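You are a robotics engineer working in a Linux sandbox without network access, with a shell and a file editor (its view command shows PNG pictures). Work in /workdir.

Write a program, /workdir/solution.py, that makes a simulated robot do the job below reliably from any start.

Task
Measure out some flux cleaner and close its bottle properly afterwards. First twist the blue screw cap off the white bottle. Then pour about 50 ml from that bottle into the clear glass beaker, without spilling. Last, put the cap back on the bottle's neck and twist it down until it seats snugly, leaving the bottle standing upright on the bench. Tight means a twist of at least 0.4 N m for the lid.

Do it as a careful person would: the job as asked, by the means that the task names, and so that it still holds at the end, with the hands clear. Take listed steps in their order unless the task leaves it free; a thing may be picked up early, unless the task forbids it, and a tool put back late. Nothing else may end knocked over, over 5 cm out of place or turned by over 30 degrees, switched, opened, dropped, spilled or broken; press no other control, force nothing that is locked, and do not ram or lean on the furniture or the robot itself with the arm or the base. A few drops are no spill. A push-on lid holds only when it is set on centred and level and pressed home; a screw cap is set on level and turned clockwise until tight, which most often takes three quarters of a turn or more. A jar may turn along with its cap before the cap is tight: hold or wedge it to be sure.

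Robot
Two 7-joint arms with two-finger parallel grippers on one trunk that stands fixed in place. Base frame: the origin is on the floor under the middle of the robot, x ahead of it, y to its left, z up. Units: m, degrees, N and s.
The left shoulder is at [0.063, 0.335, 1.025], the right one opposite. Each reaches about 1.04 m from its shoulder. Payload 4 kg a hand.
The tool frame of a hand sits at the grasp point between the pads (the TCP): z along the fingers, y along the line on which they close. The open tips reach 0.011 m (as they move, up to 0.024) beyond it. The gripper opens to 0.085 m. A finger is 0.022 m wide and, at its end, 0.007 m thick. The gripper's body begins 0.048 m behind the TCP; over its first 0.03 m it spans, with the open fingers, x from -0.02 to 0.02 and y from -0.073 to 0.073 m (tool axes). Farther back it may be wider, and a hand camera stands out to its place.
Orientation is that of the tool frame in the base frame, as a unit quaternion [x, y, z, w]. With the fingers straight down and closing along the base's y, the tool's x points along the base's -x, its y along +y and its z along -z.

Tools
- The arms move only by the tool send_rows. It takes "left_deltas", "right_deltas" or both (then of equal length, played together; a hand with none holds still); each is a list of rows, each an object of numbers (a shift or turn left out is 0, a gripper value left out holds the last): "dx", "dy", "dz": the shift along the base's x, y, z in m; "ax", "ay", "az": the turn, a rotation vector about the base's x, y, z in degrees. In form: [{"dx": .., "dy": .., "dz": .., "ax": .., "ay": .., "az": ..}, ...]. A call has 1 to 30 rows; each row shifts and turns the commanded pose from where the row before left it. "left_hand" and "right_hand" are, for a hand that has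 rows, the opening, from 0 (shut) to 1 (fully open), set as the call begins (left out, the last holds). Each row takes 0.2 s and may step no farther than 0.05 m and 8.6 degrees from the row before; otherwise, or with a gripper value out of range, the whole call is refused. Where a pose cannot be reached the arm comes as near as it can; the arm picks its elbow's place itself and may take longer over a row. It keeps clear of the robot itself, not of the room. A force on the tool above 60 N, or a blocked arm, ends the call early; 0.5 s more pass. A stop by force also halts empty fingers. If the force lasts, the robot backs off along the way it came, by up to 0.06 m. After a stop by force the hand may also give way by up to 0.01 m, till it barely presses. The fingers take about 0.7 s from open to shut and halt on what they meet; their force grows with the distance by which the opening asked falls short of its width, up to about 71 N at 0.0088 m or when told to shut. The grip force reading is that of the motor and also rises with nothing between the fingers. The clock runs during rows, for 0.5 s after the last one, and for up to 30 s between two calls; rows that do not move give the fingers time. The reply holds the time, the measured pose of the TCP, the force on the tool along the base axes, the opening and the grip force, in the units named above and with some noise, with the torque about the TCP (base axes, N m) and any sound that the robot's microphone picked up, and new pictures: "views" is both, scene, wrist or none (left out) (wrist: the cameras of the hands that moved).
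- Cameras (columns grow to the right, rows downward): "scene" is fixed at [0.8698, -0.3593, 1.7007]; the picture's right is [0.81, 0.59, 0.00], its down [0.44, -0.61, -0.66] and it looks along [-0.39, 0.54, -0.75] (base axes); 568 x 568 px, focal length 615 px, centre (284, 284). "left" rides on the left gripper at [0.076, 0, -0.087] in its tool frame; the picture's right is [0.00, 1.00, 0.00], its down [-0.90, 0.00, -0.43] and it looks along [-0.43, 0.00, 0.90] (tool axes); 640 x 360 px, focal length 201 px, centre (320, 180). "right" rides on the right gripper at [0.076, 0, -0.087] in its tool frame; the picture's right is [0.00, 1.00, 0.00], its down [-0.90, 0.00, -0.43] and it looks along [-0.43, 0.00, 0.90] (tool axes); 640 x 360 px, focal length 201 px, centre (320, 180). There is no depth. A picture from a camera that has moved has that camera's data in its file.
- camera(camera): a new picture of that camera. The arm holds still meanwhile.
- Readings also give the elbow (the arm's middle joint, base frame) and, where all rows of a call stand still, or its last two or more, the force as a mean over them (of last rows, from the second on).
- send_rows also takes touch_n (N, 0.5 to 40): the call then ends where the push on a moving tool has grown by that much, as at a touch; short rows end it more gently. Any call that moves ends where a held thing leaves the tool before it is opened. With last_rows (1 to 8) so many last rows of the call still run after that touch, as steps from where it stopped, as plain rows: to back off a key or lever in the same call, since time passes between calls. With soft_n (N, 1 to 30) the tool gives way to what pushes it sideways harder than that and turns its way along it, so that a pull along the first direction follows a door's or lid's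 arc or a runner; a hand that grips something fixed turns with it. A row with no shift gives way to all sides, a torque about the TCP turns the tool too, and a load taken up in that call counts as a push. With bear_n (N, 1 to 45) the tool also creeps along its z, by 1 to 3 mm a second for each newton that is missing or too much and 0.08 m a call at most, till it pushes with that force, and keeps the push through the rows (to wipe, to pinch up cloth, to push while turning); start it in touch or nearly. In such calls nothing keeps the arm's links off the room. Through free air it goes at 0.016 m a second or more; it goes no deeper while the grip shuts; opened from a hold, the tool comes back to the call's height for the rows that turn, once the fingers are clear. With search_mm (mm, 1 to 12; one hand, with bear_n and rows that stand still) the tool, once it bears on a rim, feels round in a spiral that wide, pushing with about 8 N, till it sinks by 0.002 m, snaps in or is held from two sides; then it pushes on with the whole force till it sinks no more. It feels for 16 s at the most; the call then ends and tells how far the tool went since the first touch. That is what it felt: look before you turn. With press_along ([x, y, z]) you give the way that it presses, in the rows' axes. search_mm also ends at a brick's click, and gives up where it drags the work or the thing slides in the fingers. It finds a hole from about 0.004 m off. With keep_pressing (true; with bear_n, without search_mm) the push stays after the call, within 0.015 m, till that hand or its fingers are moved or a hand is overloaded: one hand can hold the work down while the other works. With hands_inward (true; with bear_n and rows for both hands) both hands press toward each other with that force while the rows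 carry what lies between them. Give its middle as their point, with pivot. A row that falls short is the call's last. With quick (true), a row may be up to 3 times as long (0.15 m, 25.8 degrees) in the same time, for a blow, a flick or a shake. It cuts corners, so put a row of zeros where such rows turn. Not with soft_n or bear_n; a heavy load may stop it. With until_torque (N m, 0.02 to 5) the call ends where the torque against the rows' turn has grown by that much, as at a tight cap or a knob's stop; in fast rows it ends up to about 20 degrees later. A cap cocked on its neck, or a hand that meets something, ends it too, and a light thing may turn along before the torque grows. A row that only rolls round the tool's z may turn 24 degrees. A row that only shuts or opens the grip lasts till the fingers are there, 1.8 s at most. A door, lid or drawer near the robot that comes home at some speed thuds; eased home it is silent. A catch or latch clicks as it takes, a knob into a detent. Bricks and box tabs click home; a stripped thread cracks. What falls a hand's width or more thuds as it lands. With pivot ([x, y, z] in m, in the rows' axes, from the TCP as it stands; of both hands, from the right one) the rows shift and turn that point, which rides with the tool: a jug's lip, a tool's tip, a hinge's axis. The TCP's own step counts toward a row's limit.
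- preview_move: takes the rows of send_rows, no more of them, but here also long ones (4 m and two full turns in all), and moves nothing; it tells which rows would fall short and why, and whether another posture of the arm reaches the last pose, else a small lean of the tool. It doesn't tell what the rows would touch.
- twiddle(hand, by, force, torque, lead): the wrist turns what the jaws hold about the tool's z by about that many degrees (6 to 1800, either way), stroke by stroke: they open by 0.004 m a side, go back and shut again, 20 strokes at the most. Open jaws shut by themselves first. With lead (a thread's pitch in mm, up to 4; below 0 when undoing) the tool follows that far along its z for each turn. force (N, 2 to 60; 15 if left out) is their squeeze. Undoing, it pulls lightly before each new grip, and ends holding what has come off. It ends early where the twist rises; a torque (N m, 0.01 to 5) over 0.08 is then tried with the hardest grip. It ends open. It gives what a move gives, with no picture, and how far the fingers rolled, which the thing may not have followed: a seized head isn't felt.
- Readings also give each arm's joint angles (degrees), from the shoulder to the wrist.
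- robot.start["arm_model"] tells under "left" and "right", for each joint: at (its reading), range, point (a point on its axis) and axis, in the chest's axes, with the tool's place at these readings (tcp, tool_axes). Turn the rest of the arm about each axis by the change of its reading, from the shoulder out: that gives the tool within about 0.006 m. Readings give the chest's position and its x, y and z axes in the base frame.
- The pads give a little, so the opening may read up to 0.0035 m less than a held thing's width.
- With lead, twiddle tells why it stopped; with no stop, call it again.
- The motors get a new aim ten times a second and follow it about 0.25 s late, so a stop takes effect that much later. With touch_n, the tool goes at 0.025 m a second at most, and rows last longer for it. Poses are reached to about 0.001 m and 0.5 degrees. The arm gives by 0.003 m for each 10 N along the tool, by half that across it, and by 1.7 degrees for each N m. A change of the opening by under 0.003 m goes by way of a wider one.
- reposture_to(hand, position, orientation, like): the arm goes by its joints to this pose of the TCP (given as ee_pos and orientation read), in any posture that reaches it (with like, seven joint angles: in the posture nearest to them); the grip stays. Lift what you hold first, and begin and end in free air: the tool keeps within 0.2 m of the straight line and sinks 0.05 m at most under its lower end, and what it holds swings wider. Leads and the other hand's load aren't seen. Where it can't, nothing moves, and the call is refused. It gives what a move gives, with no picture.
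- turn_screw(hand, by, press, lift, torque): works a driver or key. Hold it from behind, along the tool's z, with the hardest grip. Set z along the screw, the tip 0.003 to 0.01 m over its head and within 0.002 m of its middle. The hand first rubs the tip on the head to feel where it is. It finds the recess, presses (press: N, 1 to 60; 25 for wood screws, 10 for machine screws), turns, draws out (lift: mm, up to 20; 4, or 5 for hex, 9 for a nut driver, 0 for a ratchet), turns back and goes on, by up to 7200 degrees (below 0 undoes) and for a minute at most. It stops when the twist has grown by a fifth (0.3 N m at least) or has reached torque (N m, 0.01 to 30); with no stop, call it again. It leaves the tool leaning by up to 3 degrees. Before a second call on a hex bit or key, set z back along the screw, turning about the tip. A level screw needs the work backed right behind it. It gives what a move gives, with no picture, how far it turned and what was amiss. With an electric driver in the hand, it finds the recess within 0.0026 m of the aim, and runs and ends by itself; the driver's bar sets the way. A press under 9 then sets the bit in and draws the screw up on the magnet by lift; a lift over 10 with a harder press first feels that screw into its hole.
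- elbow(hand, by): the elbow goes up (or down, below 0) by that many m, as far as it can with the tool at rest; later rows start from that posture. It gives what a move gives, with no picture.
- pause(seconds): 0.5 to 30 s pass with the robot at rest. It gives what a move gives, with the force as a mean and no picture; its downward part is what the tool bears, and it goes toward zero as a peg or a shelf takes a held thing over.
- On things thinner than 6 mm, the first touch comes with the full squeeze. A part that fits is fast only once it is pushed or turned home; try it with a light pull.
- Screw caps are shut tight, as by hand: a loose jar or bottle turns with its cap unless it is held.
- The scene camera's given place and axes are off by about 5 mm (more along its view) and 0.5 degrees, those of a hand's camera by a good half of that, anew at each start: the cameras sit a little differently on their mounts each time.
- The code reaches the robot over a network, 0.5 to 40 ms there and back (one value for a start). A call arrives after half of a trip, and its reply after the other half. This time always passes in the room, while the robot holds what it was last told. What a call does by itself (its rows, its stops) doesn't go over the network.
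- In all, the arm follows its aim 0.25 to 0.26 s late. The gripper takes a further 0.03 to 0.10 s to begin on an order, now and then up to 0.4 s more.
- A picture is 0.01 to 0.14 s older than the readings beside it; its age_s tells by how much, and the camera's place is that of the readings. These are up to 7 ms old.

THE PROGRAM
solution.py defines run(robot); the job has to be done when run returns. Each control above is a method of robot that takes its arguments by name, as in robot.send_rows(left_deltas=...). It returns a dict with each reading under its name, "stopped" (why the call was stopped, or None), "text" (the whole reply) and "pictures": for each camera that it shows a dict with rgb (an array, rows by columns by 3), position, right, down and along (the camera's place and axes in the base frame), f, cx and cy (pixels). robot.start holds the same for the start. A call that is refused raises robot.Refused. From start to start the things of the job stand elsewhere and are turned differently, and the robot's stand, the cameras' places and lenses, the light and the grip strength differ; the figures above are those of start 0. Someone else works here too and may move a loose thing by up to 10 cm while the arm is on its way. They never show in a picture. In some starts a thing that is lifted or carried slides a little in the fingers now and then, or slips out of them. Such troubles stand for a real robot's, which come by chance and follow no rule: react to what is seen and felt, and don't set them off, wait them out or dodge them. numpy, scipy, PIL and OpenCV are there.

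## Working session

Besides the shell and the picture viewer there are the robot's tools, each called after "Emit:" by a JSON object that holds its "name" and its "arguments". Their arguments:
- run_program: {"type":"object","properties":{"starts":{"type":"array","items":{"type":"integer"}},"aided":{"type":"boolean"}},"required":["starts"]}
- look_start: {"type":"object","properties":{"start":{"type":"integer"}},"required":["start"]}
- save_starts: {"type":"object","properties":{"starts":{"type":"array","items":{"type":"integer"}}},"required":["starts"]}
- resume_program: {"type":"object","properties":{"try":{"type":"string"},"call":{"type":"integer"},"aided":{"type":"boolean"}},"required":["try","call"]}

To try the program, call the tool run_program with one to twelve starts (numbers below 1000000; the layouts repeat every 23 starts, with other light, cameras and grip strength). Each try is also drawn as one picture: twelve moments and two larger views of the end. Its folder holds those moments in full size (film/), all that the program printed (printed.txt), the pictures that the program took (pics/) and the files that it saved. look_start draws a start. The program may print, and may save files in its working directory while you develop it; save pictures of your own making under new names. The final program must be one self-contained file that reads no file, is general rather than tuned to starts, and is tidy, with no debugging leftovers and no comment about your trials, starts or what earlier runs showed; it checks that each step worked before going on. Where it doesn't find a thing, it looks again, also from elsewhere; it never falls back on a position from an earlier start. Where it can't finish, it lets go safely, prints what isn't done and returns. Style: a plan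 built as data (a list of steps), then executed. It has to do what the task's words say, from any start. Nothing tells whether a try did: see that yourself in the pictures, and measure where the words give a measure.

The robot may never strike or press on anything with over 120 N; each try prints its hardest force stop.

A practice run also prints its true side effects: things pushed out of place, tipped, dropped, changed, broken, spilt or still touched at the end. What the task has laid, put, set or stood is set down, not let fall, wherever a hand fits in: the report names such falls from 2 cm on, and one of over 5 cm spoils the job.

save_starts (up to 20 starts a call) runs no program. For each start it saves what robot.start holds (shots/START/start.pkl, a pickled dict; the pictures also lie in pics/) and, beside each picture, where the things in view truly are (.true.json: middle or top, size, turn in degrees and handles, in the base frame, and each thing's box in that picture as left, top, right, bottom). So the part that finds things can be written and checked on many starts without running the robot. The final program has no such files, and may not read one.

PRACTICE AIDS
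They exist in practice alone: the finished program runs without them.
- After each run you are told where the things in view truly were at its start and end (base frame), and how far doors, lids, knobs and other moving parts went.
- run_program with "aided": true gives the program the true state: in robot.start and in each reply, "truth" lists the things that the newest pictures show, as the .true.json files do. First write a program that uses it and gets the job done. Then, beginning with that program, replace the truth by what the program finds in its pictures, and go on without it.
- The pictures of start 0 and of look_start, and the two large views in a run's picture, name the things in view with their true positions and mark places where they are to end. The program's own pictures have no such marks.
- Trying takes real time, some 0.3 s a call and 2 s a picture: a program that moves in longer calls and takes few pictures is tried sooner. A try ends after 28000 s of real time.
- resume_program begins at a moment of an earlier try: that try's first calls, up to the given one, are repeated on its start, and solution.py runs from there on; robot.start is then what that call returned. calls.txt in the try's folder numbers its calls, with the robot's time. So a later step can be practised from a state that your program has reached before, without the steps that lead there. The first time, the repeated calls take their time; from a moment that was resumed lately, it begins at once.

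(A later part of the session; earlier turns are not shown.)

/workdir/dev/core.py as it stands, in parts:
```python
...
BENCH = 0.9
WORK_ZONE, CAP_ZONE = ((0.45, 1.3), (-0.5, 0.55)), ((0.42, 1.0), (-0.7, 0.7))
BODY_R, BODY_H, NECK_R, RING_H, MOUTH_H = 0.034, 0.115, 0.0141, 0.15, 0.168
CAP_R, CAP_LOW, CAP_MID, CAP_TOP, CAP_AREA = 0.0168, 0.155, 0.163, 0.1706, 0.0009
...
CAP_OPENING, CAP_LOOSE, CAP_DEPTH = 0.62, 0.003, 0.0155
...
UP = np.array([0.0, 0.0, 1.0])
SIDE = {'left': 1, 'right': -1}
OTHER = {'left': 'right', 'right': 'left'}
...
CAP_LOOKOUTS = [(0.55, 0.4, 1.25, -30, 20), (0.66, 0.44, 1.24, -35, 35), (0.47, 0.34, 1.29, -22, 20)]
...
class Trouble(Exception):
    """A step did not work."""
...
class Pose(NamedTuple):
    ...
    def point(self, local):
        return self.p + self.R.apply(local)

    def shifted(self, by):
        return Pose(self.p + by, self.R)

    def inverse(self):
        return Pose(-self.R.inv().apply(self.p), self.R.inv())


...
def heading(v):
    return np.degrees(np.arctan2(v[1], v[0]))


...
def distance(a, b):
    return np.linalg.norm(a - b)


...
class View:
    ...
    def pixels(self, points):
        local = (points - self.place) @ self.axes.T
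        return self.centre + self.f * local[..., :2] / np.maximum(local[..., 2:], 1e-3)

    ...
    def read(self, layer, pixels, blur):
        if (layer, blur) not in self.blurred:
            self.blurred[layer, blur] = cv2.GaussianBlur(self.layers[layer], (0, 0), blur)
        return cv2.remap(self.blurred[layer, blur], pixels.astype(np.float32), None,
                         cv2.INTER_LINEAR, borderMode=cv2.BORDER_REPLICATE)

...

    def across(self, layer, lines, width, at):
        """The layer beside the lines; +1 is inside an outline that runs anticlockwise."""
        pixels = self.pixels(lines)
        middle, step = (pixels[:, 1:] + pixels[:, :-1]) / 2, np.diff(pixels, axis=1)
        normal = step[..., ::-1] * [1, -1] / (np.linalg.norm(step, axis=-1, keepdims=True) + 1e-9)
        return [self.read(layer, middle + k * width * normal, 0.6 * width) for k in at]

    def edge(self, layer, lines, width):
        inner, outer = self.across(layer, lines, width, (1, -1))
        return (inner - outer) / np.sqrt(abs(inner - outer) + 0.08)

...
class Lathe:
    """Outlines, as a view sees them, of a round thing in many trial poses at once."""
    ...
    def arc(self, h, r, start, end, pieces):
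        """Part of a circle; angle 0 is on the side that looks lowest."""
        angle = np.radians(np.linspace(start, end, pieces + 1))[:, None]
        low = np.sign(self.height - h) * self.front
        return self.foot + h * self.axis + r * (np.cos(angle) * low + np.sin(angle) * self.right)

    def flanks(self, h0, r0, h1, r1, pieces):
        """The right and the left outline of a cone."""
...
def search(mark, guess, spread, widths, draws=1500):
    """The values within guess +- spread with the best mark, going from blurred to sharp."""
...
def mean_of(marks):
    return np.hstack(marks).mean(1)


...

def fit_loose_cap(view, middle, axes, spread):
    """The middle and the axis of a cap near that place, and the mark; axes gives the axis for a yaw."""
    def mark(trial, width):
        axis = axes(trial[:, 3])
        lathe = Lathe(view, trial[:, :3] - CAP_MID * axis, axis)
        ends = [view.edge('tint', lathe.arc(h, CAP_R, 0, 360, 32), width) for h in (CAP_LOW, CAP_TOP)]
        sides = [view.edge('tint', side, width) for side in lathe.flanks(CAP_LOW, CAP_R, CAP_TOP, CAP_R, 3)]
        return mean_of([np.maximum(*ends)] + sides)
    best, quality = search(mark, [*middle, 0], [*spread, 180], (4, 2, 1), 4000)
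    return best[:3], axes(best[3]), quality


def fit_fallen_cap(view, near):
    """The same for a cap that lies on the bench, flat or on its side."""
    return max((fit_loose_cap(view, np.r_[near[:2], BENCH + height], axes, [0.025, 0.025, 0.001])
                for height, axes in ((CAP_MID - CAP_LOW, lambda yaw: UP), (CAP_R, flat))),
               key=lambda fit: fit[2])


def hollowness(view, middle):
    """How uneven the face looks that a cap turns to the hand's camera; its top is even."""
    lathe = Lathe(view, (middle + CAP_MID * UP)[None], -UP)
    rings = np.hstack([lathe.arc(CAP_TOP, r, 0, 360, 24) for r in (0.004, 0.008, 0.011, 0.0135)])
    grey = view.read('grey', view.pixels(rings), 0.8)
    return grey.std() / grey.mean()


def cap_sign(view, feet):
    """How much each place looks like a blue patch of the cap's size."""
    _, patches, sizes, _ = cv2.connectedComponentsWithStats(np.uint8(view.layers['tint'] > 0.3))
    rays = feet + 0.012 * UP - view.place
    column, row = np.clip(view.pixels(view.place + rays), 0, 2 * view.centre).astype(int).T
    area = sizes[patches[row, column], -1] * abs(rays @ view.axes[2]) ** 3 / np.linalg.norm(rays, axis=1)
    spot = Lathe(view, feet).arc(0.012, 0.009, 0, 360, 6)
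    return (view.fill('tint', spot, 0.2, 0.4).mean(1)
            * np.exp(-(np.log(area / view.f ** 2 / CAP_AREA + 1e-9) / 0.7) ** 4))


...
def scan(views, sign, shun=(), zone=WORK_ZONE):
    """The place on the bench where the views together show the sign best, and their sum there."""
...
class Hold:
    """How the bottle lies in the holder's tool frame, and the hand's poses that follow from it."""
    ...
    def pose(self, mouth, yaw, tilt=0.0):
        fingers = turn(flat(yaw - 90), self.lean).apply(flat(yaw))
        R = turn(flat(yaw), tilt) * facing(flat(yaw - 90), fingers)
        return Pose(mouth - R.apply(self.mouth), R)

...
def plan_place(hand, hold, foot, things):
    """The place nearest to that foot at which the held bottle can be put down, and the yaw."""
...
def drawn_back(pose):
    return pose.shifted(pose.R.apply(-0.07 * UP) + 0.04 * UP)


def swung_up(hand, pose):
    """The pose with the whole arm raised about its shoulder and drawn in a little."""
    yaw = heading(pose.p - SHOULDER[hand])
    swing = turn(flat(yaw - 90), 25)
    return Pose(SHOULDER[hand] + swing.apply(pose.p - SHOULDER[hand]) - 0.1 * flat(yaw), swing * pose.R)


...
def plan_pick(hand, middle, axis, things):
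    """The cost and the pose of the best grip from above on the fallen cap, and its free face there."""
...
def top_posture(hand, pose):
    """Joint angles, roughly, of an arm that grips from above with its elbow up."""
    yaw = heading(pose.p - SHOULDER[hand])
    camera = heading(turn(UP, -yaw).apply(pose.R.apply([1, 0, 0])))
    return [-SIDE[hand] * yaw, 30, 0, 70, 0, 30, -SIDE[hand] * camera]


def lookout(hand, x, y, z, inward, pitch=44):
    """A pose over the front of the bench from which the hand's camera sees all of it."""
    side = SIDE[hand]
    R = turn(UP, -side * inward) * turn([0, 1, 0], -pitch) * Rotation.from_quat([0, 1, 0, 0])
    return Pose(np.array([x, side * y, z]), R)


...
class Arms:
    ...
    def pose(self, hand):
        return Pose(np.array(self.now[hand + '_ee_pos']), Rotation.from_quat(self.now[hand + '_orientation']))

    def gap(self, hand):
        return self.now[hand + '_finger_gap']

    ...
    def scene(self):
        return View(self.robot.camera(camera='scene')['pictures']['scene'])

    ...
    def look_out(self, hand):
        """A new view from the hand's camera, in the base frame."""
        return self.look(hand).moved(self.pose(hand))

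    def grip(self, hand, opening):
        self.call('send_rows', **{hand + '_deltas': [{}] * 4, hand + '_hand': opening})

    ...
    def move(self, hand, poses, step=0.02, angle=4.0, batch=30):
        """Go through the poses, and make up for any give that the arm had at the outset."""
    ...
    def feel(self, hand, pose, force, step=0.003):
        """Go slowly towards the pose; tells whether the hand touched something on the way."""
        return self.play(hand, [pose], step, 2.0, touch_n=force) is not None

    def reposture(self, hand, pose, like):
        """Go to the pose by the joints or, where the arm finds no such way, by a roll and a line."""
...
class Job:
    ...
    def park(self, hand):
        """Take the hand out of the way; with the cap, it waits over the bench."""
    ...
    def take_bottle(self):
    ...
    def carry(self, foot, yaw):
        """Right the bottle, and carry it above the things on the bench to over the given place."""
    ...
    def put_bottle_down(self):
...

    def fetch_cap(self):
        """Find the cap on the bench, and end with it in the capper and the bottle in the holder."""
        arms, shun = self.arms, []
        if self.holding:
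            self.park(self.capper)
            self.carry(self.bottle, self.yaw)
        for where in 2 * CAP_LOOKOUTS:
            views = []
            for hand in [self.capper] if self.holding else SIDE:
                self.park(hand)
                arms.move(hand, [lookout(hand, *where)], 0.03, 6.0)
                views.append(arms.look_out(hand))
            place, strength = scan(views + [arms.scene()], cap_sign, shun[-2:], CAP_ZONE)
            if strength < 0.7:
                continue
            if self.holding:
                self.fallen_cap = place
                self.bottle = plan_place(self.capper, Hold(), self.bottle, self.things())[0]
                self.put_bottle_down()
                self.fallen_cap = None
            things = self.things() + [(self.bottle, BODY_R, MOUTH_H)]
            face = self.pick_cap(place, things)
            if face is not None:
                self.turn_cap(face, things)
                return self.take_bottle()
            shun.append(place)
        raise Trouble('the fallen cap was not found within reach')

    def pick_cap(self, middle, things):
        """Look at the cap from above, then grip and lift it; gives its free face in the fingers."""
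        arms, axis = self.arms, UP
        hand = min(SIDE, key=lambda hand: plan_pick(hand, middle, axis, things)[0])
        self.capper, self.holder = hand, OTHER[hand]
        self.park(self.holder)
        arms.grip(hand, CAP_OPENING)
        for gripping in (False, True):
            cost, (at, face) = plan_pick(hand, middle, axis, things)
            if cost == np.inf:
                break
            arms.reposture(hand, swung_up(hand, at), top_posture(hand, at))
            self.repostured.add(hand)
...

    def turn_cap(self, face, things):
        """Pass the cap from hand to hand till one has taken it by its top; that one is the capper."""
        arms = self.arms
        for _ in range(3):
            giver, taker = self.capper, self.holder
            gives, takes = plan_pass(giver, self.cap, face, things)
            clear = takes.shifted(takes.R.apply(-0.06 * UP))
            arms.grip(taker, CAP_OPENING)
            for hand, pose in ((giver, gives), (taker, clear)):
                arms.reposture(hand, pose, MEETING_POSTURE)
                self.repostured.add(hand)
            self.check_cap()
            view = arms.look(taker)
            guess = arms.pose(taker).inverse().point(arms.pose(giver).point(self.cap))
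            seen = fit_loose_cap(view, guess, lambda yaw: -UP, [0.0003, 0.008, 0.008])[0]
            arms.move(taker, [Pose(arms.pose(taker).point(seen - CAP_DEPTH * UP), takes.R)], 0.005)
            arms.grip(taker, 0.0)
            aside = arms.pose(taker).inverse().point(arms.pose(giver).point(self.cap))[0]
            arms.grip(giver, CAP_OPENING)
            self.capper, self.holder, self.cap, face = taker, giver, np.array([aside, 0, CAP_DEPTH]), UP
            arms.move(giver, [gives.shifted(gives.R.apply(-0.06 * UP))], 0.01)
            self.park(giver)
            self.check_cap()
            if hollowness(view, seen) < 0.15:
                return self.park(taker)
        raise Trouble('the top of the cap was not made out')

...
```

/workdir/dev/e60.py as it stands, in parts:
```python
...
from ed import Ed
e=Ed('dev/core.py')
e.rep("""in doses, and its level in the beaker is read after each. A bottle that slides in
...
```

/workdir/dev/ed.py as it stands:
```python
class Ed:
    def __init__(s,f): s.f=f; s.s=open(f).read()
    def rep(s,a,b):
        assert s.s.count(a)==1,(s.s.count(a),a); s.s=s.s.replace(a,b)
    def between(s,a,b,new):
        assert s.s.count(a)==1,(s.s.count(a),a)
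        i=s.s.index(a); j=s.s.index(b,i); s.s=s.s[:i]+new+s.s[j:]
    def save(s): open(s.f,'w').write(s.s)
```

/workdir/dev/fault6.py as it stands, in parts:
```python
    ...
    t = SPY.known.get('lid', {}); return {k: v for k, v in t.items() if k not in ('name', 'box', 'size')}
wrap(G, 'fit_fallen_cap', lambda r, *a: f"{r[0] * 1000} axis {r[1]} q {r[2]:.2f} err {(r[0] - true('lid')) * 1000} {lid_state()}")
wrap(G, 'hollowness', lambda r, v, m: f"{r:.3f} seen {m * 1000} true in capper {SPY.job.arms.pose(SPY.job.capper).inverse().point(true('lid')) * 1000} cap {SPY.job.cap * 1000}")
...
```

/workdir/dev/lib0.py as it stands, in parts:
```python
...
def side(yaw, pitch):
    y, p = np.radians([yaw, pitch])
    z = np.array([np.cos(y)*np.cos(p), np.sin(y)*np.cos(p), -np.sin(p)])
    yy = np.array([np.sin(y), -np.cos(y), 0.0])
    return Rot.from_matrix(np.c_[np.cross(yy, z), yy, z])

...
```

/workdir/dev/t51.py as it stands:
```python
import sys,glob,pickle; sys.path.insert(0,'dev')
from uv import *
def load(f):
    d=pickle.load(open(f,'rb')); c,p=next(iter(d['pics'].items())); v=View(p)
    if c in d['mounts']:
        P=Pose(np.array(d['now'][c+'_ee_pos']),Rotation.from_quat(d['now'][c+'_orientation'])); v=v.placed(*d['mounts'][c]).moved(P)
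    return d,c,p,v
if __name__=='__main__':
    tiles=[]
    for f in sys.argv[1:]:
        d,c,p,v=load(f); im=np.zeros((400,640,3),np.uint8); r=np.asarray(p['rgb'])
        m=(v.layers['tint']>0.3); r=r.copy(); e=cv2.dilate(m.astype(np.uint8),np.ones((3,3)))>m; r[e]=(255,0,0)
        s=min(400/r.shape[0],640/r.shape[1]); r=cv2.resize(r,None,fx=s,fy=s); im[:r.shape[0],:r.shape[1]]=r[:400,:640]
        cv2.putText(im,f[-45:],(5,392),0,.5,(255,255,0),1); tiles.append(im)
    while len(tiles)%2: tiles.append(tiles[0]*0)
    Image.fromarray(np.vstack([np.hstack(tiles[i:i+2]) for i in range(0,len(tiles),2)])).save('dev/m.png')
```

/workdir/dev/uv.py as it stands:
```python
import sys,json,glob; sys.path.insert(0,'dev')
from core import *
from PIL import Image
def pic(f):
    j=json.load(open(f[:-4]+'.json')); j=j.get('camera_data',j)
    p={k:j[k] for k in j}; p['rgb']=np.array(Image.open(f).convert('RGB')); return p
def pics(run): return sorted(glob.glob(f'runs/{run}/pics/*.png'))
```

```bash
cd /workdir && python - <<'E'
import sys; sys.path.insert(0,'dev')
from ed import Ed
e=Ed('dev/core.py')
e.between("def fit_loose_cap(view,","def hollowness",'''def fit_loose_cap(views, middle, axes, spread):
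    """The middle and the axis of a cap near that place, and the mark; axes gives the axis for a yaw."""
    def mark(view, trial, width):
        axis = axes(trial[:, 3])
        lathe = Lathe(view, trial[:, :3] - CAP_MID * axis, axis)
        ends = [view.edge('tint', lathe.arc(h, CAP_R, 0, 360, 32), width) for h in (CAP_LOW, CAP_TOP)]
        sides = [view.edge('tint', side, width) for side in lathe.flanks(CAP_LOW, CAP_R, CAP_TOP, CAP_R, 3)]
        return mean_of([np.maximum(*ends)] + sides)
    best, quality = search(lambda *trial: np.mean([mark(view, *trial) for view in views], 0),
                           [*middle, 0], [*spread, 180], (4, 2, 1), 4000)
    return best[:3], axes(best[3]), quality


def fit_fallen_cap(views, near):
    """The same for a cap that lies on the bench, flat or on its side."""
    return max((fit_loose_cap(views, np.r_[near[:2], BENCH + height], axes, [0.025, 0.025, 0.001])
                for height, axes in ((CAP_MID - CAP_LOW, lambda yaw: UP), (CAP_R, flat))),
               key=lambda fit: fit[2])


''')
e.rep("fit_loose_cap(view, guess,","fit_loose_cap([view], guess,")
e.rep("hollowness(view, seen) < 0.15:","hollowness(view, seen) < 0.3:")
e.save()
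E
cat > dev/t52.py <<'E'
import sys; sys.path.insert(0,'dev')
from t51 import *
import re
prev=None
for f in sorted(sum((glob.glob(f'runs/{r}_start*/p*-pick_cap.pkl') for r in sys.argv[1:]),[])):
    d,c,p,v=load(f); t=next((t for t in d['truth'] if t['name']=='lid'),None)
    n=int(re.search(r'/p(\d+)',f)[1]); run=f.split('/')[1]
    vs=[prev[2],v] if prev and prev[0]==run and n-prev[1]<9 and len(prev[3])==1 else [v]
    prev=(run,n,v,vs)
    P=Pose(np.array(d['now'][c+'_ee_pos']),Rotation.from_quat(d['now'][c+'_orientation']))
    m=np.array(t['centre']) if t and distance(np.array(t['centre']),P.p)<.2 else None
    if m is None:
        g=[l for l in open(f'runs/{run}/log.txt') if f' {n} fit_fallen' in l][0]; m=np.array(g.split('[')[1].split(']')[0].split(),float)/1000; t=dict(tilt='FALSE')
    fits=[fit_loose_cap(vs,np.r_[m[:2],BENCH+h],ax,[.025,.025,.001]) for h,ax in ((.008,lambda y:UP),(CAP_R,flat))]
    b=max(fits,key=lambda x:x[2])[0]
    print(f[5:21],len(vs),t['tilt'],' | '.join(f"{((a-m)*1000).round(1)} {heading(b):.0f} {q:.2f}" for a,b,q in fits),'sign',cap_sign(v,np.r_[b[:2],BENCH][None]).round(2))
E
python dev/t52.py 031 032 033 037 038 039
```

```text
031_start2/p122_ 1 180 [ 2.9 -0.1 -1. ] 0 0.50 | [-6.1  0.7  7.8] 158 0.44 sign [1.]
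031_start2/p127_ 2 180 [ 3.4 -0.  -1. ] 0 0.50 | [-5.4 -0.1  7.8] 180 0.45 sign [1.]
031_start9/p097_ 1 179 [ 1.3 -0.2 -1. ] 0 0.54 | [-0.5 -0.2  7.9] 176 0.42 sign [1.]
031_start9/p102_ 2 179 [ 2.  -0.1 -1. ] 0 0.53 | [-1.2 -0.3  7.8] 166 0.39 sign [1.]
032_start13/p101 1 0 [-1.7 -0.4  1. ] 0 0.38 | [-0.3 -1.3  7.8] -60 0.21 sign [1.]
032_start13/p106 2 0 [-0.6 -0.2 -1. ] 0 0.41 | [-3.3 -2.5  7.8] -138 0.19 sign [1.]
033_start13/p101 1 0 [-1.5 -0.3  1. ] 0 0.38 | [ 0.4 -0.9  7.8] 140 0.21 sign [1.]
033_start13/p106 2 0 [-0.5 -0.5 -1. ] 0 0.42 | [-2.9 -0.9  7.8] 25 0.20 sign [1.]
033_start13/p157 1 0 [-3.1 -0.5  1. ] 0 0.45 | [-3.1 -1.9  7.8] -139 0.24 sign [1.]
033_start13/p163 2 0 [-1.1  0.5 -1. ] 0 0.43 | [3.8 2.3 7.8] 19 0.24 sign [1.]
033_start4/p090_ 1 1 [-0.8 -0.7  0.6] 0 0.55 | [-1.1 -1.4  7.8] 47 0.28 sign [1.]
033_start4/p096_ 2 1 [-0.7 -0.7  1. ] 0 0.55 | [-3.6 -3.4  7.8] 40 0.27 sign [1.]
037_start0/p106_ 1 180 [ 1.  -1.3  0.2] 0 0.47 | [-1.5 -1.9  7.8] 28 0.33 sign [0.78]
037_start0/p112_ 2 180 [ 0.9 -0.9 -1. ] 0 0.47 | [-1.7 -2.2  7.8] -151 0.32 sign [1.]
037_start11/p107 1 179 [-0.2  0.2 -1. ] 0 0.58 | [-2.1  0.7  7.8] 154 0.39 sign [0.83]
037_start11/p112 2 179 [-0.4  0.1 -1. ] 0 0.58 | [ 3.5 -0.7  7.8] 165 0.37 sign [1.]
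038_start11/p117 1 180 [ 0.6  0.4 -1. ] 0 0.48 | [-2.5  1.1  7.8] -178 0.31 sign [0.82]
038_start11/p122 2 180 [ 0.3  0.6 -1. ] 0 0.49 | [4.3 1.6 7.8] 21 0.28 sign [0.99]
038_start3/p130_ 1 180 [-0.8 -0.9  0.8] 0 0.54 | [-3.1 -3.7  7.8] -133 0.31 sign [1.]
038_start3/p135_ 2 180 [-0.8 -0.5 -1. ] 0 0.52 | [-2.5 -3.3  7.8] 50 0.30 sign [0.97]
038_start8/p111_ 1 180 [-0.1 -0.  -1. ] 0 0.49 | [ 4.3 -3.9  7.8] -40 0.26 sign [0.91]
038_start8/p116_ 2 180 [-0.1  0.1 -0.4] 0 0.49 | [-2.5 -0.5  7.8] -164 0.27 sign [0.92]
039_start15/p148 1 90 [ -4.7   5.6 -10. ] 0 0.34 | [-2.   1.4 -1.2] 109 0.44 sign [0.9]
039_start15/p153 2 90 [-1.4  2.7 -8. ] 0 0.35 | [-1.2  1.7 -1.2] 109 0.42 sign [1.]
039_start15/p170 1 90 [-2.7  4.9 -8. ] 0 0.44 | [-1.2  0.6 -1.2] -70 0.40 sign [0.99]
039_start15/p185 1 FALSE [  6.7  -2.3 -10.8] 0 0.21 | [ 0.  -0.1  0. ] 180 0.34 sign [0.]
039_start15/p191 2 FALSE [25.   0.8 -8.1] 0 0.26 | [-18.3   2.3   1.8] 180 0.27 sign [0.01]
039_start15/p211 1 90 [ -4.5   5.5 -10. ] 0 0.33 | [-1.7  1.1 -1.2] 109 0.44 sign [0.92]
039_start15/p217 2 90 [-1.6  2.8 -9.1] 0 0.34 | [-0.9  1.  -1.2] -71 0.41 sign [1.]
039_start15/p234 1 90 [-3.1  5.  -8.1] 0 0.43 | [-2.   1.6 -1.2] 104 0.40 sign [0.98]
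039_start15/p249 1 FALSE [ -0.7  -0.1 -10.1] 0 0.27 | [ 0.3 -0.1  0.4] -11 0.28 sign [0.]
039_start15/p256 2 FALSE [ 9.7 -2.6 -1.6] 0 0.25 | [-22.1  -2.3   7.9] 149 0.18 sign [0.]
039_start4/p167_ 1 90 [ -4.2   4.  -10. ] 0 0.40 | [-1.4  1.2 -1.2] -53 0.45 sign [0.95]
039_start4/p173_ 2 90 [-2.1  3.3 -8. ] 0 0.39 | [-1.   1.7 -1.2] -53 0.44 sign [1.]
```

```bash
cd /workdir && python - <<'E'
import sys; sys.path.insert(0,'dev')
from ed import Ed
e=Ed('dev/core.py')
e.between("def fit_loose_cap(views,","def hollowness",'''def fit_loose_cap(view, middle, axes, spread):
    """The middle and the axis of a cap near that place; axes gives the axis for a yaw."""
    def mark(trial, width):
        axis = axes(trial[:, 3])
        lathe = Lathe(view, trial[:, :3] - CAP_MID * axis, axis)
        ends = [view.edge('tint', lathe.arc(h, CAP_R, 0, 360, 32), width) for h in (CAP_LOW, CAP_TOP)]
        sides = [view.edge('tint', side, width) for side in lathe.flanks(CAP_LOW, CAP_R, CAP_TOP, CAP_R, 3)]
        return mean_of([np.maximum(*ends)] + sides)
    best, _ = search(mark, [*middle, 0], [*spread, 180], (4, 2, 1), 4000)
    return best[:3], axes(best[3])


def cap_overlap(view, middle, axis):
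    """How well, from 0 to 1, such a cap covers the blue patches that it meets in the view."""
    lathe, drawn = Lathe(view, (middle - CAP_MID * axis)[None], axis), np.zeros_like(view.blue_patches())
    rims = np.hstack([lathe.arc(h, CAP_R, 0, 360, 32) for h in (CAP_LOW, CAP_TOP)])
    cv2.fillConvexPoly(drawn, cv2.convexHull(np.int32(8 * view.pixels(rims))), 1, shift=3)
    met = np.isin(view.blue_patches(), np.setdiff1d(view.blue_patches()[drawn > 0], 0))
    return (met & (drawn > 0)).sum() / max(1, (met | (drawn > 0)).sum())


def fit_fallen_cap(view, near):
    """The middle and the axis of a cap that lies flat or on its side, and how well that fits."""
    fits = [fit_loose_cap(view, np.r_[near[:2], BENCH + height], axes, [0.025, 0.025, 0.001])
            for height, axes in ((CAP_MID - CAP_LOW, lambda yaw: UP), (CAP_R, flat))]
    return max(((*fit, cap_overlap(view, *fit)) for fit in fits), key=lambda fit: fit[2])


''')
e.rep("fit_loose_cap([view], guess,","fit_loose_cap(view, guess,")
e.rep('''    def across(self, layer''','''    def blue_patches(self):
        """Each pixel's number among the blue patches, or 0."""
        return cv2.connectedComponents(np.uint8(self.layers['tint'] > 0.3))[1]

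    def across(self, layer''')
e.save()
s=open('dev/t52.py').read()
s=s[:s.index("    fits=")]+'''    fits=[fit_loose_cap(v,np.r_[m[:2],BENCH+h],ax,[.025,.025,.001]) for h,ax in ((.008,lambda y:UP),(CAP_R,flat))]
    print(f[5:21],t['tilt'],' | '.join(f"{((a-m)*1000).round(1)} {heading(b):.0f} {cap_overlap(v,a,b):.2f}" for a,b in fits))
'''
open('dev/t52.py','w').write(s)
E
python dev/t52.py 031 032 033 037 038 039
```

```text
031_start2/p122_ 180 [ 2.9 -0.1 -1. ] 0 0.90 | [-6.1  0.7  7.8] 158 0.83
031_start2/p127_ 180 [ 3.6 -0.  -1. ] 0 0.91 | [-5.5  0.   7.8] -180 0.71
031_start9/p097_ 179 [ 1.3 -0.2 -1. ] 0 0.91 | [-0.5 -0.2  7.9] 176 0.80
031_start9/p102_ 179 [ 2.3 -0.  -1. ] 0 0.95 | [-3.3 -0.1  7.8] 180 0.86
032_start13/p101 0 [-1.7 -0.4  1. ] 0 0.87 | [-0.3 -1.3  7.8] -60 0.62
032_start13/p106 0 [-0.7 -0.3 -1. ] 0 0.90 | [-3.2 -2.6  7.8] -138 0.64
033_start13/p101 0 [-1.5 -0.3  1. ] 0 0.86 | [ 0.4 -0.9  7.8] 140 0.62
033_start13/p106 0 [-0.6 -0.5 -1. ] 0 0.91 | [-3.3 -1.3  7.8] -154 0.66
033_start13/p157 0 [-3.1 -0.5  1. ] 0 0.82 | [-3.1 -1.9  7.8] -139 0.66
033_start13/p163 0 [-1.   0.6 -1. ] 0 0.85 | [3.1 2.9 7.8] 31 0.74
033_start4/p090_ 1 [-0.8 -0.7  0.6] 0 0.91 | [-1.1 -1.4  7.8] 47 0.67
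033_start4/p096_ 1 [-0.6 -0.7  1. ] 0 0.93 | [-3.8 -1.7  8.2] 17 0.65
037_start0/p106_ 180 [ 1.  -1.3  0.2] 0 0.76 | [-1.5 -1.9  7.8] 28 0.64
037_start0/p112_ 180 [ 1.1 -0.7 -1. ] 0 0.84 | [ 0.9 -0.7  7.8] 24 0.78
037_start11/p107 179 [-0.2  0.2 -1. ] 0 0.78 | [-2.1  0.7  7.8] 154 0.68
037_start11/p112 179 [-0.5 -0.  -1. ] 0 0.85 | [1.1 0.  7.8] 180 0.82
038_start11/p117 180 [ 0.6  0.4 -1. ] 0 0.78 | [-2.5  1.1  7.8] -178 0.61
038_start11/p122 180 [ 0.2  0.6 -1. ] 0 0.84 | [1.3 1.4 7.8] 23 0.80
038_start3/p130_ 180 [-0.8 -0.9  0.8] 0 0.88 | [-3.1 -3.7  7.8] -133 0.60
038_start3/p135_ 180 [-0.7 -0.4 -1. ] 0 0.94 | [-2.7 -3.3  7.8] -128 0.64
038_start8/p111_ 180 [-0.1 -0.  -1. ] 0 0.91 | [ 4.3 -3.9  7.8] -40 0.58
038_start8/p116_ 180 [-0.3  0.2 -1. ] 0 0.88 | [-2.6 -0.4  7.8] -162 0.69
039_start15/p148 90 [ -4.7   5.6 -10. ] 0 0.58 | [-2.   1.4 -1.2] 109 0.81
039_start15/p153 90 [-0.9  2.9 -8. ] 0 0.79 | [-0.7  1.5 -1.2] -71 0.87
039_start15/p170 90 [-2.7  4.9 -8. ] 0 0.68 | [-1.2  0.6 -1.2] -70 0.82
039_start15/p185 FALSE [  6.7  -2.3 -10.8] 0 0.13 | [ 0.  -0.1  0. ] 180 0.09
039_start15/p191 FALSE [13.8 -0.3 -7. ] 0 0.26 | [3.7 0.  1.8] 163 0.27
039_start15/p211 90 [ -4.5   5.5 -10. ] 0 0.60 | [-1.7  1.1 -1.2] 109 0.81
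039_start15/p217 90 [-0.8  2.7 -8. ] 0 0.80 | [-0.5  1.3 -1.2] 111 0.86
039_start15/p234 90 [-3.1  5.  -8.1] 0 0.66 | [-2.   1.6 -1.2] 104 0.81
039_start15/p249 FALSE [ -0.7  -0.1 -10.1] 0 0.14 | [ 0.3 -0.1  0.4] -11 0.12
039_start15/p256 FALSE [0. 0. 0.] 0 0.25 | [-23.6  -3.2   8.7] 142 0.23
039_start4/p167_ 90 [ -4.2   4.  -10. ] 0 0.63 | [-1.4  1.2 -1.2] -53 0.83
039_start4/p173_ 90 [-1.7  3.2 -8. ] 0 0.80 | [-0.7  2.1 -1.2] -51 0.88
```

```bash
cd /workdir && python - <<'E'
import sys; sys.path.insert(0,'dev')
from ed import Ed
e=Ed('dev/core.py')
e.between("def cap_overlap(","def hollowness",'''def cap_overlap(view, middle, axis):
    """How well, from 0 to 1, such a cap covers the blue patches that it meets in the view."""
    lathe, patches = Lathe(view, (middle - CAP_MID * axis)[None], axis), view.blue_patches()
    rims = np.hstack([lathe.arc(h, CAP_R, 0, 360, 32) for h in (CAP_LOW, CAP_TOP)])
    outline = cv2.convexHull(np.int32(8 * view.pixels(rims)))
    drawn = cv2.fillConvexPoly(np.zeros_like(patches), outline, 1, shift=3) > 0
    met = np.isin(patches, patches[drawn]) & (patches > 0)
    return (met & drawn).sum() / max(1, (met | drawn).sum())


def fit_fallen_cap(view, near):
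    """The middle and the axis of a cap that lies on the bench, flat or on its side."""
    return max((fit_loose_cap(view, np.r_[near[:2], BENCH + height], axes, [0.025, 0.025, 0.001])
                for height, axes in ((CAP_MID - CAP_LOW, lambda yaw: UP), (CAP_R, flat))),
               key=lambda fit: cap_overlap(view, *fit))


''')
e.rep('''    _, patches, sizes, _ = cv2.connectedComponentsWithStats(np.uint8(view.layers['tint'] > 0.3))
    rays = feet + 0.012 * UP - view.place
''','''    patches, rays = view.blue_patches(), feet + 0.012 * UP - view.place
''')
e.rep('''    area = sizes[patches[row, column], -1] * abs(rays @ view.axes[2]) ** 3 / np.linalg.norm(rays, axis=1)
''','''    size = np.bincount(patches.ravel())[patches[row, column]]
    area = size * abs(rays @ view.axes[2]) ** 3 / np.linalg.norm(rays, axis=1)
''')
e.between("    def fetch_cap(self):","    def turn_cap",'''    def fetch_cap(self):
        """Find the cap on the bench, and end with it in the capper and the bottle in the holder."""
        arms, shun = self.arms, []
        if self.holding:
            self.park(self.capper)
            self.carry(self.bottle, self.yaw)
        for where in 3 * CAP_LOOKOUTS:
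            views = []
            for hand in [self.capper] if self.holding else SIDE:
                self.park(hand)
                arms.move(hand, [lookout(hand, *where)], 0.03, 6.0)
                views.append(arms.look_out(hand))
            place, strength = scan(views + [arms.scene()], cap_sign, shun[-2:], CAP_ZONE)
            if self.holding and (strength > 0.7 or where == CAP_LOOKOUTS[-1]):
                self.fallen_cap = place if strength > 0.7 else None
                self.bottle = plan_place(self.capper, Hold(), self.bottle, self.things())[0]
                self.put_bottle_down()
                self.fallen_cap = None
            if strength > 0.7:
                things = self.things() + [(self.bottle, BODY_R, MOUTH_H)]
                face = self.pick_cap(place, things)
                if face is not None:
                    self.turn_cap(face, things)
                    return self.take_bottle()
                shun.append(place)
        raise Trouble('the fallen cap was not found within reach')

    def pick_cap(self, middle, things):
        """Look at the cap from above, then grip and lift it; gives its free face in the fingers."""
        arms, axis = self.arms, UP
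        hand = min(SIDE, key=lambda hand: plan_pick(hand, middle, axis, things)[0])
        self.capper, self.holder = hand, OTHER[hand]
        self.park(self.holder)
        arms.grip(hand, CAP_OPENING)
        for gripping in (False, True):
            cost, (at, face) = plan_pick(hand, middle, axis, things)
            if cost == np.inf:
                break
            arms.reposture(hand, swung_up(hand, at), top_posture(hand, at))
            self.repostured.add(hand)
            arms.move(hand, [drawn_back(at)])
            if gripping:
                self.grip_cap(at, middle, axis)
            else:
                view = arms.look_out(hand)
                middle, axis = fit_fallen_cap(view, middle)
            arms.move(hand, [drawn_back(at), swung_up(hand, at)], 0.012)
            if cap_overlap(view, middle, axis) < 0.55:
                break
        return face if self.has_cap else None

    def grip_cap(self, at, middle, axis):
        """Go down round the fallen cap, aiming anew from close by, and shut the fingers on it."""
        arms, hand = self.arms, self.capper
        arms.move(hand, [at.shifted(at.R.apply(-0.04 * UP))], 0.012)
        view = arms.look_out(hand)
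        seen, _ = fit_loose_cap(view, middle, lambda yaw: axis, [0.02, 0.02, 0])
        if cap_overlap(view, seen, axis) > 0.55:
            arms.feel(hand, at.shifted(seen - middle), 3.0)
            arms.grip(hand, 0.0)
            self.cap = arms.pose(hand).inverse().point(seen) * [1, 0, 1]
            self.has_cap = abs(arms.gap(hand) - 2 * CAP_R) < 0.005
            if not self.has_cap:
                arms.grip(hand, CAP_OPENING)

''')
e.save()
for f in ('fault3','fault4','fault5','fault6'):
    s=open(f'dev/{f}.py').read()
    s=s.replace('''f"{r[0] * 1000} axis {r[1]} q {r[2]:.2f} err''','''f"{r[0] * 1000} axis {r[1]} q {cap_overlap(a[0], *r):.2f} err''')
    open(f'dev/{f}.py','w').write(s)
E
cat dev/core.py dev/hook.py dev/fault6.py > solution.py && python -c "import solution" && rm -f log.txt; awk 'length>112' dev/core.py; grep -n "FINGER_TIP \* fingers" -B3 dev/core.py
```

```text
639-        fingers, face = R.apply(UP), R.inv().apply(axis)
640-        face *= np.sign(face @ [-0.1, 0, 1])
641-        height = max(middle[2] - 0.008, BENCH + 0.002 + 0.011 * np.hypot(*fingers[:2]))
642:        at = Pose(np.r_[middle[:2] + 0.012 * fingers[:2], height] - FINGER_TIP * fingers, R)
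```

Emit:
{"name": "run_program", "arguments": {"starts": [2,11,15], "aided": true}}

```text
start 2: the program ran to its end; ended at 585 s after 289 calls; force stops 0; side effects: none; picture: runs/040_start2/film.png
truly, at the start (base frame, m): flux cleaner bottle middle [0.763, 0.131, 0.984], turned -114.0 degrees; lab beaker middle [0.779, -0.07, 0.947], turned -132.0 degrees
truly, at the end (base frame, m): flux cleaner bottle middle [0.769, 0.131, 0.984], turned -130.0 degrees; lab beaker middle [0.779, -0.07, 0.947], turned -132.0 degrees; lid middle [0.769, 0.131, 1.064], turned 112.0 degrees; lot card middle [0.71, 0.27, 0.9], turned -93.0 degrees; flux cleaner spray bottle trigger middle [1.031, 0.141, 1.08], turned to -0.0 degrees (shut 0.0, open 20.0); flux cleaner spray bottle middle [1.031, 0.11, 1.012], turned -90.0 degrees; ink pad middle [0.94, 0.3, 0.908], turned -90.0 degrees; lot card middle [0.71, 0.43, 0.9], turned -88.0 degrees; steel parts dish middle [0.731, -0.27, 0.921], turned -90.0 degrees; rubber stamp middle [0.91, 0.43, 0.939], turned -90.0 degrees
truly, parts that move: flux cleaner spray bottle trigger turns from 0 (shut) to 20 (open) degrees: -0 at the start, -0 to -0 on the way, -0 at the end; left side bench drawer slides from 0 (shut) to 415 (open) mm: 0 at the start, 0 to 0 on the way, 0 at the end; right side bench drawer slides from 0 (shut) to 415 (open) mm: 0 at the start, 0 to 0 on the way, 0 at the end; desk fan vanes turns from 0 (shut) to 180 (open) degrees: 0 at the start, 0 to 0 on the way, 0 at the end; parts scale tare button slides from 0 (shut) to 2 (open) mm: -0 at the start, -0 to -0 on the way, -0 at the end
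Done: about 0 ml poured, cap tight, bottle standing.

start 11: the program ran to its end; ended at 664 s after 356 calls; force stops 0; side effects: wash/cap on the floor; picture: runs/040_start11/film.png
truly, at the start (base frame, m): flux cleaner bottle middle [0.852, -0.071, 0.984], turned -42.0 degrees; lab beaker middle [0.804, -0.281, 0.947], turned 106.0 degrees
truly, at the end (base frame, m): flux cleaner bottle middle [0.855, -0.071, 0.984], turned -41.0 degrees; lab beaker middle [0.804, -0.281, 0.947], turned 106.0 degrees; steel parts dish middle [0.674, -0.22, 0.921], turned -90.0 degrees; lot card middle [0.71, 0.32, 0.9], turned -93.0 degrees; marker pen middle [0.72, -0.45, 0.909], turned -70.0 degrees
truly, parts that move: flux cleaner spray bottle trigger turns from 0 (shut) to 20 (open) degrees: -0 at the start, -0 to -0 on the way, -0 at the end; left side bench drawer slides from 0 (shut) to 415 (open) mm: 0 at the start, 0 to 0 on the way, 0 at the end; parts scale tare button slides from 0 (shut) to 2 (open) mm: -0 at the start, -0 to -0 on the way, -0 at the end; desk fan speed dial turns from 0 (shut) to 120 (open) degrees: 0 at the start, 0 to 0 on the way, 0 at the end; desk fan vanes turns from 0 (shut) to 180 (open) degrees: 0 at the start, 0 to 0 on the way, 0 at the end
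Not done: screw the cap back on (the fallen cap was not found within reach).
Not done: stand the bottle on the bench (an earlier step failed).

start 15: the program ran to its end; ended at 610 s after 305 calls; force stops 0; side effects: none; picture: runs/040_start15/film.png
truly, at the start (base frame, m): flux cleaner bottle middle [0.645, 0.147, 0.984], turned 61.0 degrees; lab beaker middle [0.801, 0.002, 0.947], turned 154.0 degrees; lid middle [0.645, 0.147, 1.063], turned 61.0 degrees
truly, at the end (base frame, m): flux cleaner bottle middle [0.675, 0.163, 0.984], turned 54.0 degrees; lab beaker middle [0.801, 0.002, 0.947], turned 154.0 degrees; lid middle [0.675, 0.163, 1.063], turned 179.0 degrees; lot card middle [0.71, 0.32, 0.9], turned -93.0 degrees; lot card middle [0.71, 0.48, 0.9], turned -88.0 degrees; ink pad middle [0.94, 0.35, 0.908], turned -90.0 degrees
truly, parts that move: left side bench drawer slides from 0 (shut) to 415 (open) mm: 0 at the start, 0 to 0 on the way, 0 at the end; parts scale tare button slides from 0 (shut) to 2 (open) mm: -0 at the start, -0 to -0 on the way, -0 at the end; flux cleaner spray bottle trigger turns from 0 (shut) to 20 (open) degrees: -0 at the start, -0 to -0 on the way, -0 at the end; desk fan speed dial turns from 0 (shut) to 120 (open) degrees: 0 at the start, 0 to 0 on the way, 0 at the end; desk fan vanes turns from 0 (shut) to 180 (open) degrees: 0 at the start, 0 to 0 on the way, 0 at the end
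Done: about 0 ml poured, cap tight, bottle standing.
```

```bash
cd /workdir && for k in 2 11 15; do echo == $k; awk '/FAULT/{f=1} f' runs/040_start$k/log.txt | grep -v "fit_held\|carry\|raise_elbow\|let_bottle_go\|fit_standing\|beaker_sign\|flux IN\|choose_h\|reposture [lr]\|likeliest\|set_cap_on" | sed "s/'centre': [^]]*], //; s/, 'foot_top.*//" | cut -c1-190; done; grep "lift" runs/040_start2/log.txt | tail -4 | cut -c1-200
```

```text
== 2
FAULT laid [0.69 0.5  0.92] -54.25069334816769 to [0.69 0.5  0.92] {'yaw': -145.0, 'tilt': 90
    135 scan cap_sign [996. 113.] err [ 311. -391.] strength 0.00
    141 scan cap_sign [867. 572.] err [182.  68.] strength 0.00
    146 scan cap_sign [867. 572.] err [182.  68.] strength 0.00
    174 scan cap_sign [687. 503.] err [ 2. -1.] strength 1.53
    181 fit_fallen_cap [683.6  504.18 915.81] axis [-0.54  0.84  0.  ] q 0.84 err [-1.4   0.18 -1.19] {'yaw': -145.0, 'tilt': 90
190 369.2 pick_cap/grip_cap send_rows  lid IN HAND [ 2.5  0.3 12.6] tilt 88;  
    192 pick_cap [-0.98  0.    0.17] left gap 0.0339
    192 plan_pass left middle [ 1.21 -0.   13.99] true [ 2.54 -0.05 12.36] face [-0.98  0.    0.17]
194 384.8 fetch_cap/turn_cap reposture_to  lid IN HAND [ 2.5 -0.2 10. ] tilt 90;  
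201 400.0 fetch_cap/turn_cap send_rows  lid IN HAND [-0.2  0.2 17.1] tilt 90;  
    202 hollowness 0.597 seen [-0.28 -4.5  78.02] true in capper [-0.09  0.2  17.03] cap [-0.12  0.   15.5 ]
    202 plan_pass right middle [-0.12  0.   15.5 ] true [-0.09  0.2  17.03] face [0. 0. 1.]
211 428.1 fetch_cap/turn_cap send_rows  lid IN HAND [ 1.6 -0.6 15.2] tilt 90;  
    212 hollowness 0.050 seen [-0.45  1.14 75.08] true in capper [ 2.07 -0.48 15.09] cap [ 1.59  0.   15.5 ]
    246 present [0.68 0.25 1.14]
247 489.4 recap/bring_capper send_rows  lid IN HAND [ 1.8  0.1 10.4] tilt 22;  
    248 bring_capper [-8.4, 30.0, -21.5, 44.9, 2.0, 86.6, 113.7]
    254 see_cap lift 2.8 q 0.26 seat [ 2.53  0.42 13.9 ] cap [ 1.59  0.   11.09] true [1.81 0.27 9.81]
END 584.5
== 11
FAULT laid [ 0.69 -0.52  0.92] 52.46447520606387 to [ 0.69 -0.53  0.92] {'yaw': -36.0, 'tilt': 90
    134 scan cap_sign [915. 317.] err [224. 842.] strength 0.02
    139 scan cap_sign [915. 317.] err [224. 842.] strength 0.02
    146 scan cap_sign [951. 173.] err [260. 698.] strength 0.31
    170 scan cap_sign [ 699. -532.] err [ 8. -7.] strength 0.57
    181 scan cap_sign [ 699. -532.] err [ 8. -7.] strength 0.96
    187 fit_fallen_cap [ 689.84 -524.35  915.8 ] axis [-0.57 -0.82  0.  ] q 0.85 err [-1.16  0.65 -1.2 ] {'yaw': -36.0, 'tilt': 90
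196 359.2 pick_cap/grip_cap send_rows  lid IN HAND [ 2.5 -0.3 10.5] tilt 90;  
    198 pick_cap [-0.98 -0.    0.17] right gap 0.0332
    198 plan_pass right middle [ 0.07 -0.   12.17] true [ 2.24 -0.25 10.43] face [-0.98 -0.    0.17]
207 396.0 fetch_cap/turn_cap send_rows  lid IN HAND [ 0.1 -0.3 17.7] tilt 91;  
    208 hollowness 0.244 seen [-0.26  1.63 76.67] true in capper [ 0.14 -0.28 17.68] cap [ 0.13  0.   15.5 ]
210 417.1 turn_cap/park send_rows  lid IN HAND [178.8  15.9 203. ] tilt 0; stopped in row 12 (left hand): the held thing left the tool; the commanded pose is now the measured one ['heard: th
!!! TROUBLE 210 Slipped ('what the left hand held has slipped',) ['recap', 'fetch_cap', 'turn_cap', 'park'] [15.5, 28.7, 33.9, 63.1, 6.1, 53.8, 148.0] [35.9, -15.4, 19.3, 93.2, 31.9, 66.1, 1
    219 scan cap_sign [726. 512.] err [0. 3.] strength 1.97
    225 fit_fallen_cap [725.37 508.57 907.  ] axis [0. 0. 1.] q 0.84 err [-0.63 -0.43 -1.  ] {'yaw': -43.0, 'tilt': 0
234 461.1 pick_cap/grip_cap send_rows  lid IN HAND [-1.7 -0.3 17.3] tilt 0;  
    235 pick_cap [-0.17 -0.    0.98] left gap 0.0334
    235 plan_pass left middle [-2.06  0.   18.23] true [-1.85  0.34 16.62] face [-0.17 -0.    0.98]
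238 477.7 fetch_cap/turn_cap send_rows  stopped in row 27 (left hand): the held thing left the tool; the commanded pose is now the measured one ['heard: thud, thud, thud']
!!! TROUBLE 238 Slipped ('what the left hand held has slipped',) ['recap', 'fetch_cap', 'turn_cap'] [-27.0, 47.5, -30.1, 54.9, -56.0, 83.9, 62.3] [37.7, -15.6, 20.4, 93.2, 32.3, 66.4, 139.9]
    247 scan cap_sign [993. 122.] err [ 379. -358.] strength 0.26
    259 scan cap_sign [927. 302.] err [ 313. -178.] strength 0.00
    271 scan cap_sign [924. 311.] err [ 310. -169.] strength 1.00
    277 fit_fallen_cap [922.22 312.11 907.37] axis [0. 0. 1.] q 0.15 err [ 308.22 -167.89 -302.63] {'yaw': -129.0, 'tilt': 37
    278 pick_cap None left gap 0.0526
    286 scan cap_sign [990. 128.] err [ 376. -352.] strength 0.85
    288 pick_cap None left gap 0.0526
    296 scan cap_sign [888. 293.] err [ 274. -187.] strength 0.00
    307 scan cap_sign [885. 302.] err [ 271. -178.] strength 0.79
    313 fit_fallen_cap [886.18 314.31 907.  ] axis [0. 0. 1.] q 0.14 err [ 272.18 -165.69 -303.  ] {'yaw': -129.0, 'tilt': 37
    315 pick_cap None left gap 0.0526
    323 scan cap_sign [960. 101.] err [ 346. -379.] strength 0.15
    334 scan cap_sign [927. 302.] err [ 313. -178.] strength 0.00
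    344 scan cap_sign [930. 314.] err [ 316. -166.] strength 0.96
    350 fit_fallen_cap [922.79 312.69 907.04] axis [0. 0. 1.] q 0.15 err [ 308.79 -167.31 -302.96] {'yaw': -129.0, 'tilt': 37
    352 pick_cap None left gap 0.0526
!!! TROUBLE 352 Trouble ('the fallen cap was not found within reach',) ['recap', 'fetch_cap'] [-16.4, 20.3, -17.1, 68.2, -15.7, 30.1, 30.1] [61.9, -19.2, 33.7, 92.9, 42.6, 73.3, 131.6]
!!! TROUBLE 352 Trouble ('an earlier step failed',) [] [-16.4, 20.3, -17.1, 68.2, -15.7, 30.1, 30.1] [61.9, -19.2, 33.7, 92.9, 42.6, 73.3, 131.6]
END 663.8
== 15
FAULT laid [ 0.68 -0.52  0.92] -26.020852596354104 to [ 0.67 -0.52  0.92] {'yaw': -116.0, 'tilt': 90
!!! TROUBLE 146 Slipped ('what the right hand held has slipped',) ['take_bottle'] [35.8, -15.6, 19.4, 93.4, 31.7, 65.7, 140.8] [24.8, 42.8, -21.0, 100.9, -6.2, -42.2, 18.2]
    175 scan cap_sign [ 663. -556.] err [-11. -40.] strength 1.00
    196 fit_fallen_cap [ 663.32 -531.    908.93] axis [0. 0. 1.] q 0.19 err [-10.68 -15.    -8.07] {'yaw': -116.0, 'tilt': 90
    197 pick_cap None right gap 0.0532
    206 scan cap_sign [ 675. -517.] err [ 1. -1.] strength 2.00
    212 fit_fallen_cap [ 672.36 -514.83  915.8 ] axis [-0.91  0.42  0.  ] q 0.80 err [-1.64  1.17 -1.2 ] {'yaw': -116.0, 'tilt': 90
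221 418.1 pick_cap/grip_cap send_rows  lid IN HAND [ 0.7 -0.2 10.4] tilt 93;  
    223 pick_cap [-1.  0.  0.] right gap 0.0336
    223 plan_pass right middle [ 0.13  0.   12.59] true [ 0.69 -0.17 10.8 ] face [-1.  0.  0.]
232 448.9 fetch_cap/turn_cap send_rows  lid IN HAND [ 0.7 -0.  18.7] tilt 91;  
    233 hollowness 0.097 seen [ 0.12  2.08 73.88] true in capper [ 0.56 -0.12 18.74] cap [ 0.62  0.   15.5 ]
236 470.5 turn_cap/park send_rows  lid IN HAND [ 0.9  0.3 14.4] tilt 45;  
    264 present [0.68 0.25 1.14]
265 512.7 recap/bring_capper send_rows  lid IN HAND [ 1.4 -0.4  9.6] tilt 22;  
    266 bring_capper [-23.4, 41.3, -75.3, 44.4, 41.8, 92.8, 96.1]
    272 see_cap lift 2.9 q 0.23 seat [ 0.41 -0.6  13.02] cap [ 0.62  0.   10.16] true [ 0.68 -0.3   9.08]
278 567.7 tighten/twist twiddle  the twist at the wrist rose to the torque asked for ['fingers rolled: 262.0', 'strokes: 4']
END 609.8
    257 fit_held mouth [ 77.9   -0.37 -17.42] lean -11.8 roll -0.5 lift 3.1 q 0.29 err [-0.24  0.52  0.76] gap 0.0672 truelift 3.8
    266 fit_held mouth [ 77.25  -0.24 -19.55] lean -11.5 roll -0.2 lift 0.0 q 0.35 err [-0.15  0.03  0.24] gap 0.065 truelift 0.7
    274 fit_held mouth [ 77.23  -0.22 -19.54] lean -11.2 roll -0.1 lift 0.0 q 0.38 err [-0.36 -0.13 -0.23] gap 0.065
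    278 fit_held mouth [ 77.26  -0.29 -19.54] lean -11.4 roll -0.3 lift 0.0 q 0.38 err [0.06 0.34 0.52] gap 0.065
```

```bash
cd /workdir && cat dev/t53.py; python dev/t53.py 033 037 038 039 040
```

```text
import sys; sys.path.insert(0,'dev')
from t51 import *
tiles=[]
for f in sorted(sum((glob.glob(f'runs/{r}_start*/p*-turn_cap.pkl') for r in sys.argv[1:]),[])):
    d,c,p,v=load(f); v=View(p).placed(*d['mounts'][c])
    seen,_,q=fit_loose_cap(v,np.array([0,0,.0755]),lambda y:-UP,[.002,.008,.008]); h=hollowness(v,seen)
    x,y=v.pixels(seen).astype(int); im=cv2.resize(np.asarray(p['rgb'])[y-30:y+30,x-30:x+30],None,fx=3.5,fy=3.5,interpolation=cv2.INTER_CUBIC)
    im=(255*(im/255.)**0.6).astype(np.uint8)
    cv2.putText(im,f"{f[5:8]} {f.split('start')[1][:7]}",(2,12),0,.45,(255,255,0),1); cv2.putText(im,f"h {h:.2f} q {q:.2f}",(2,204),0,.5,(255,255,0),1); tiles.append(im)
while len(tiles)%6: tiles.append(tiles[0]*0)
Image.fromarray(np.vstack([np.hstack(tiles[i:i+6]) for i in range(0,len(tiles),6)])).save('dev/m.png')Traceback (most recent call last):
  File "/workdir/dev/t53.py", line 6, in <module>
    seen,_,q=fit_loose_cap(v,np.array([0,0,.0755]),lambda y:-UP,[.002,.008,.008]); h=hollowness(v,seen)
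    ^^^^^^^^
ValueError: not enough values to unpack (expected 3, got 2)
```

```bash
cd /workdir && sed -i 's/seen,_,q=fit_loose_cap(v,np.array(\[0,0,.0755\]),lambda y:-UP,\[.002,.008,.008\]); h=hollowness(v,seen)/seen,_=fit_loose_cap(v,np.array([0,0,.0755]),lambda y:-UP,[.002,.008,.008]); h=hollowness(v,seen); q=cap_overlap(v,seen,-UP)/' dev/t53.py && python dev/t53.py 033 037 038 039 040
```

```text
(no output)
```

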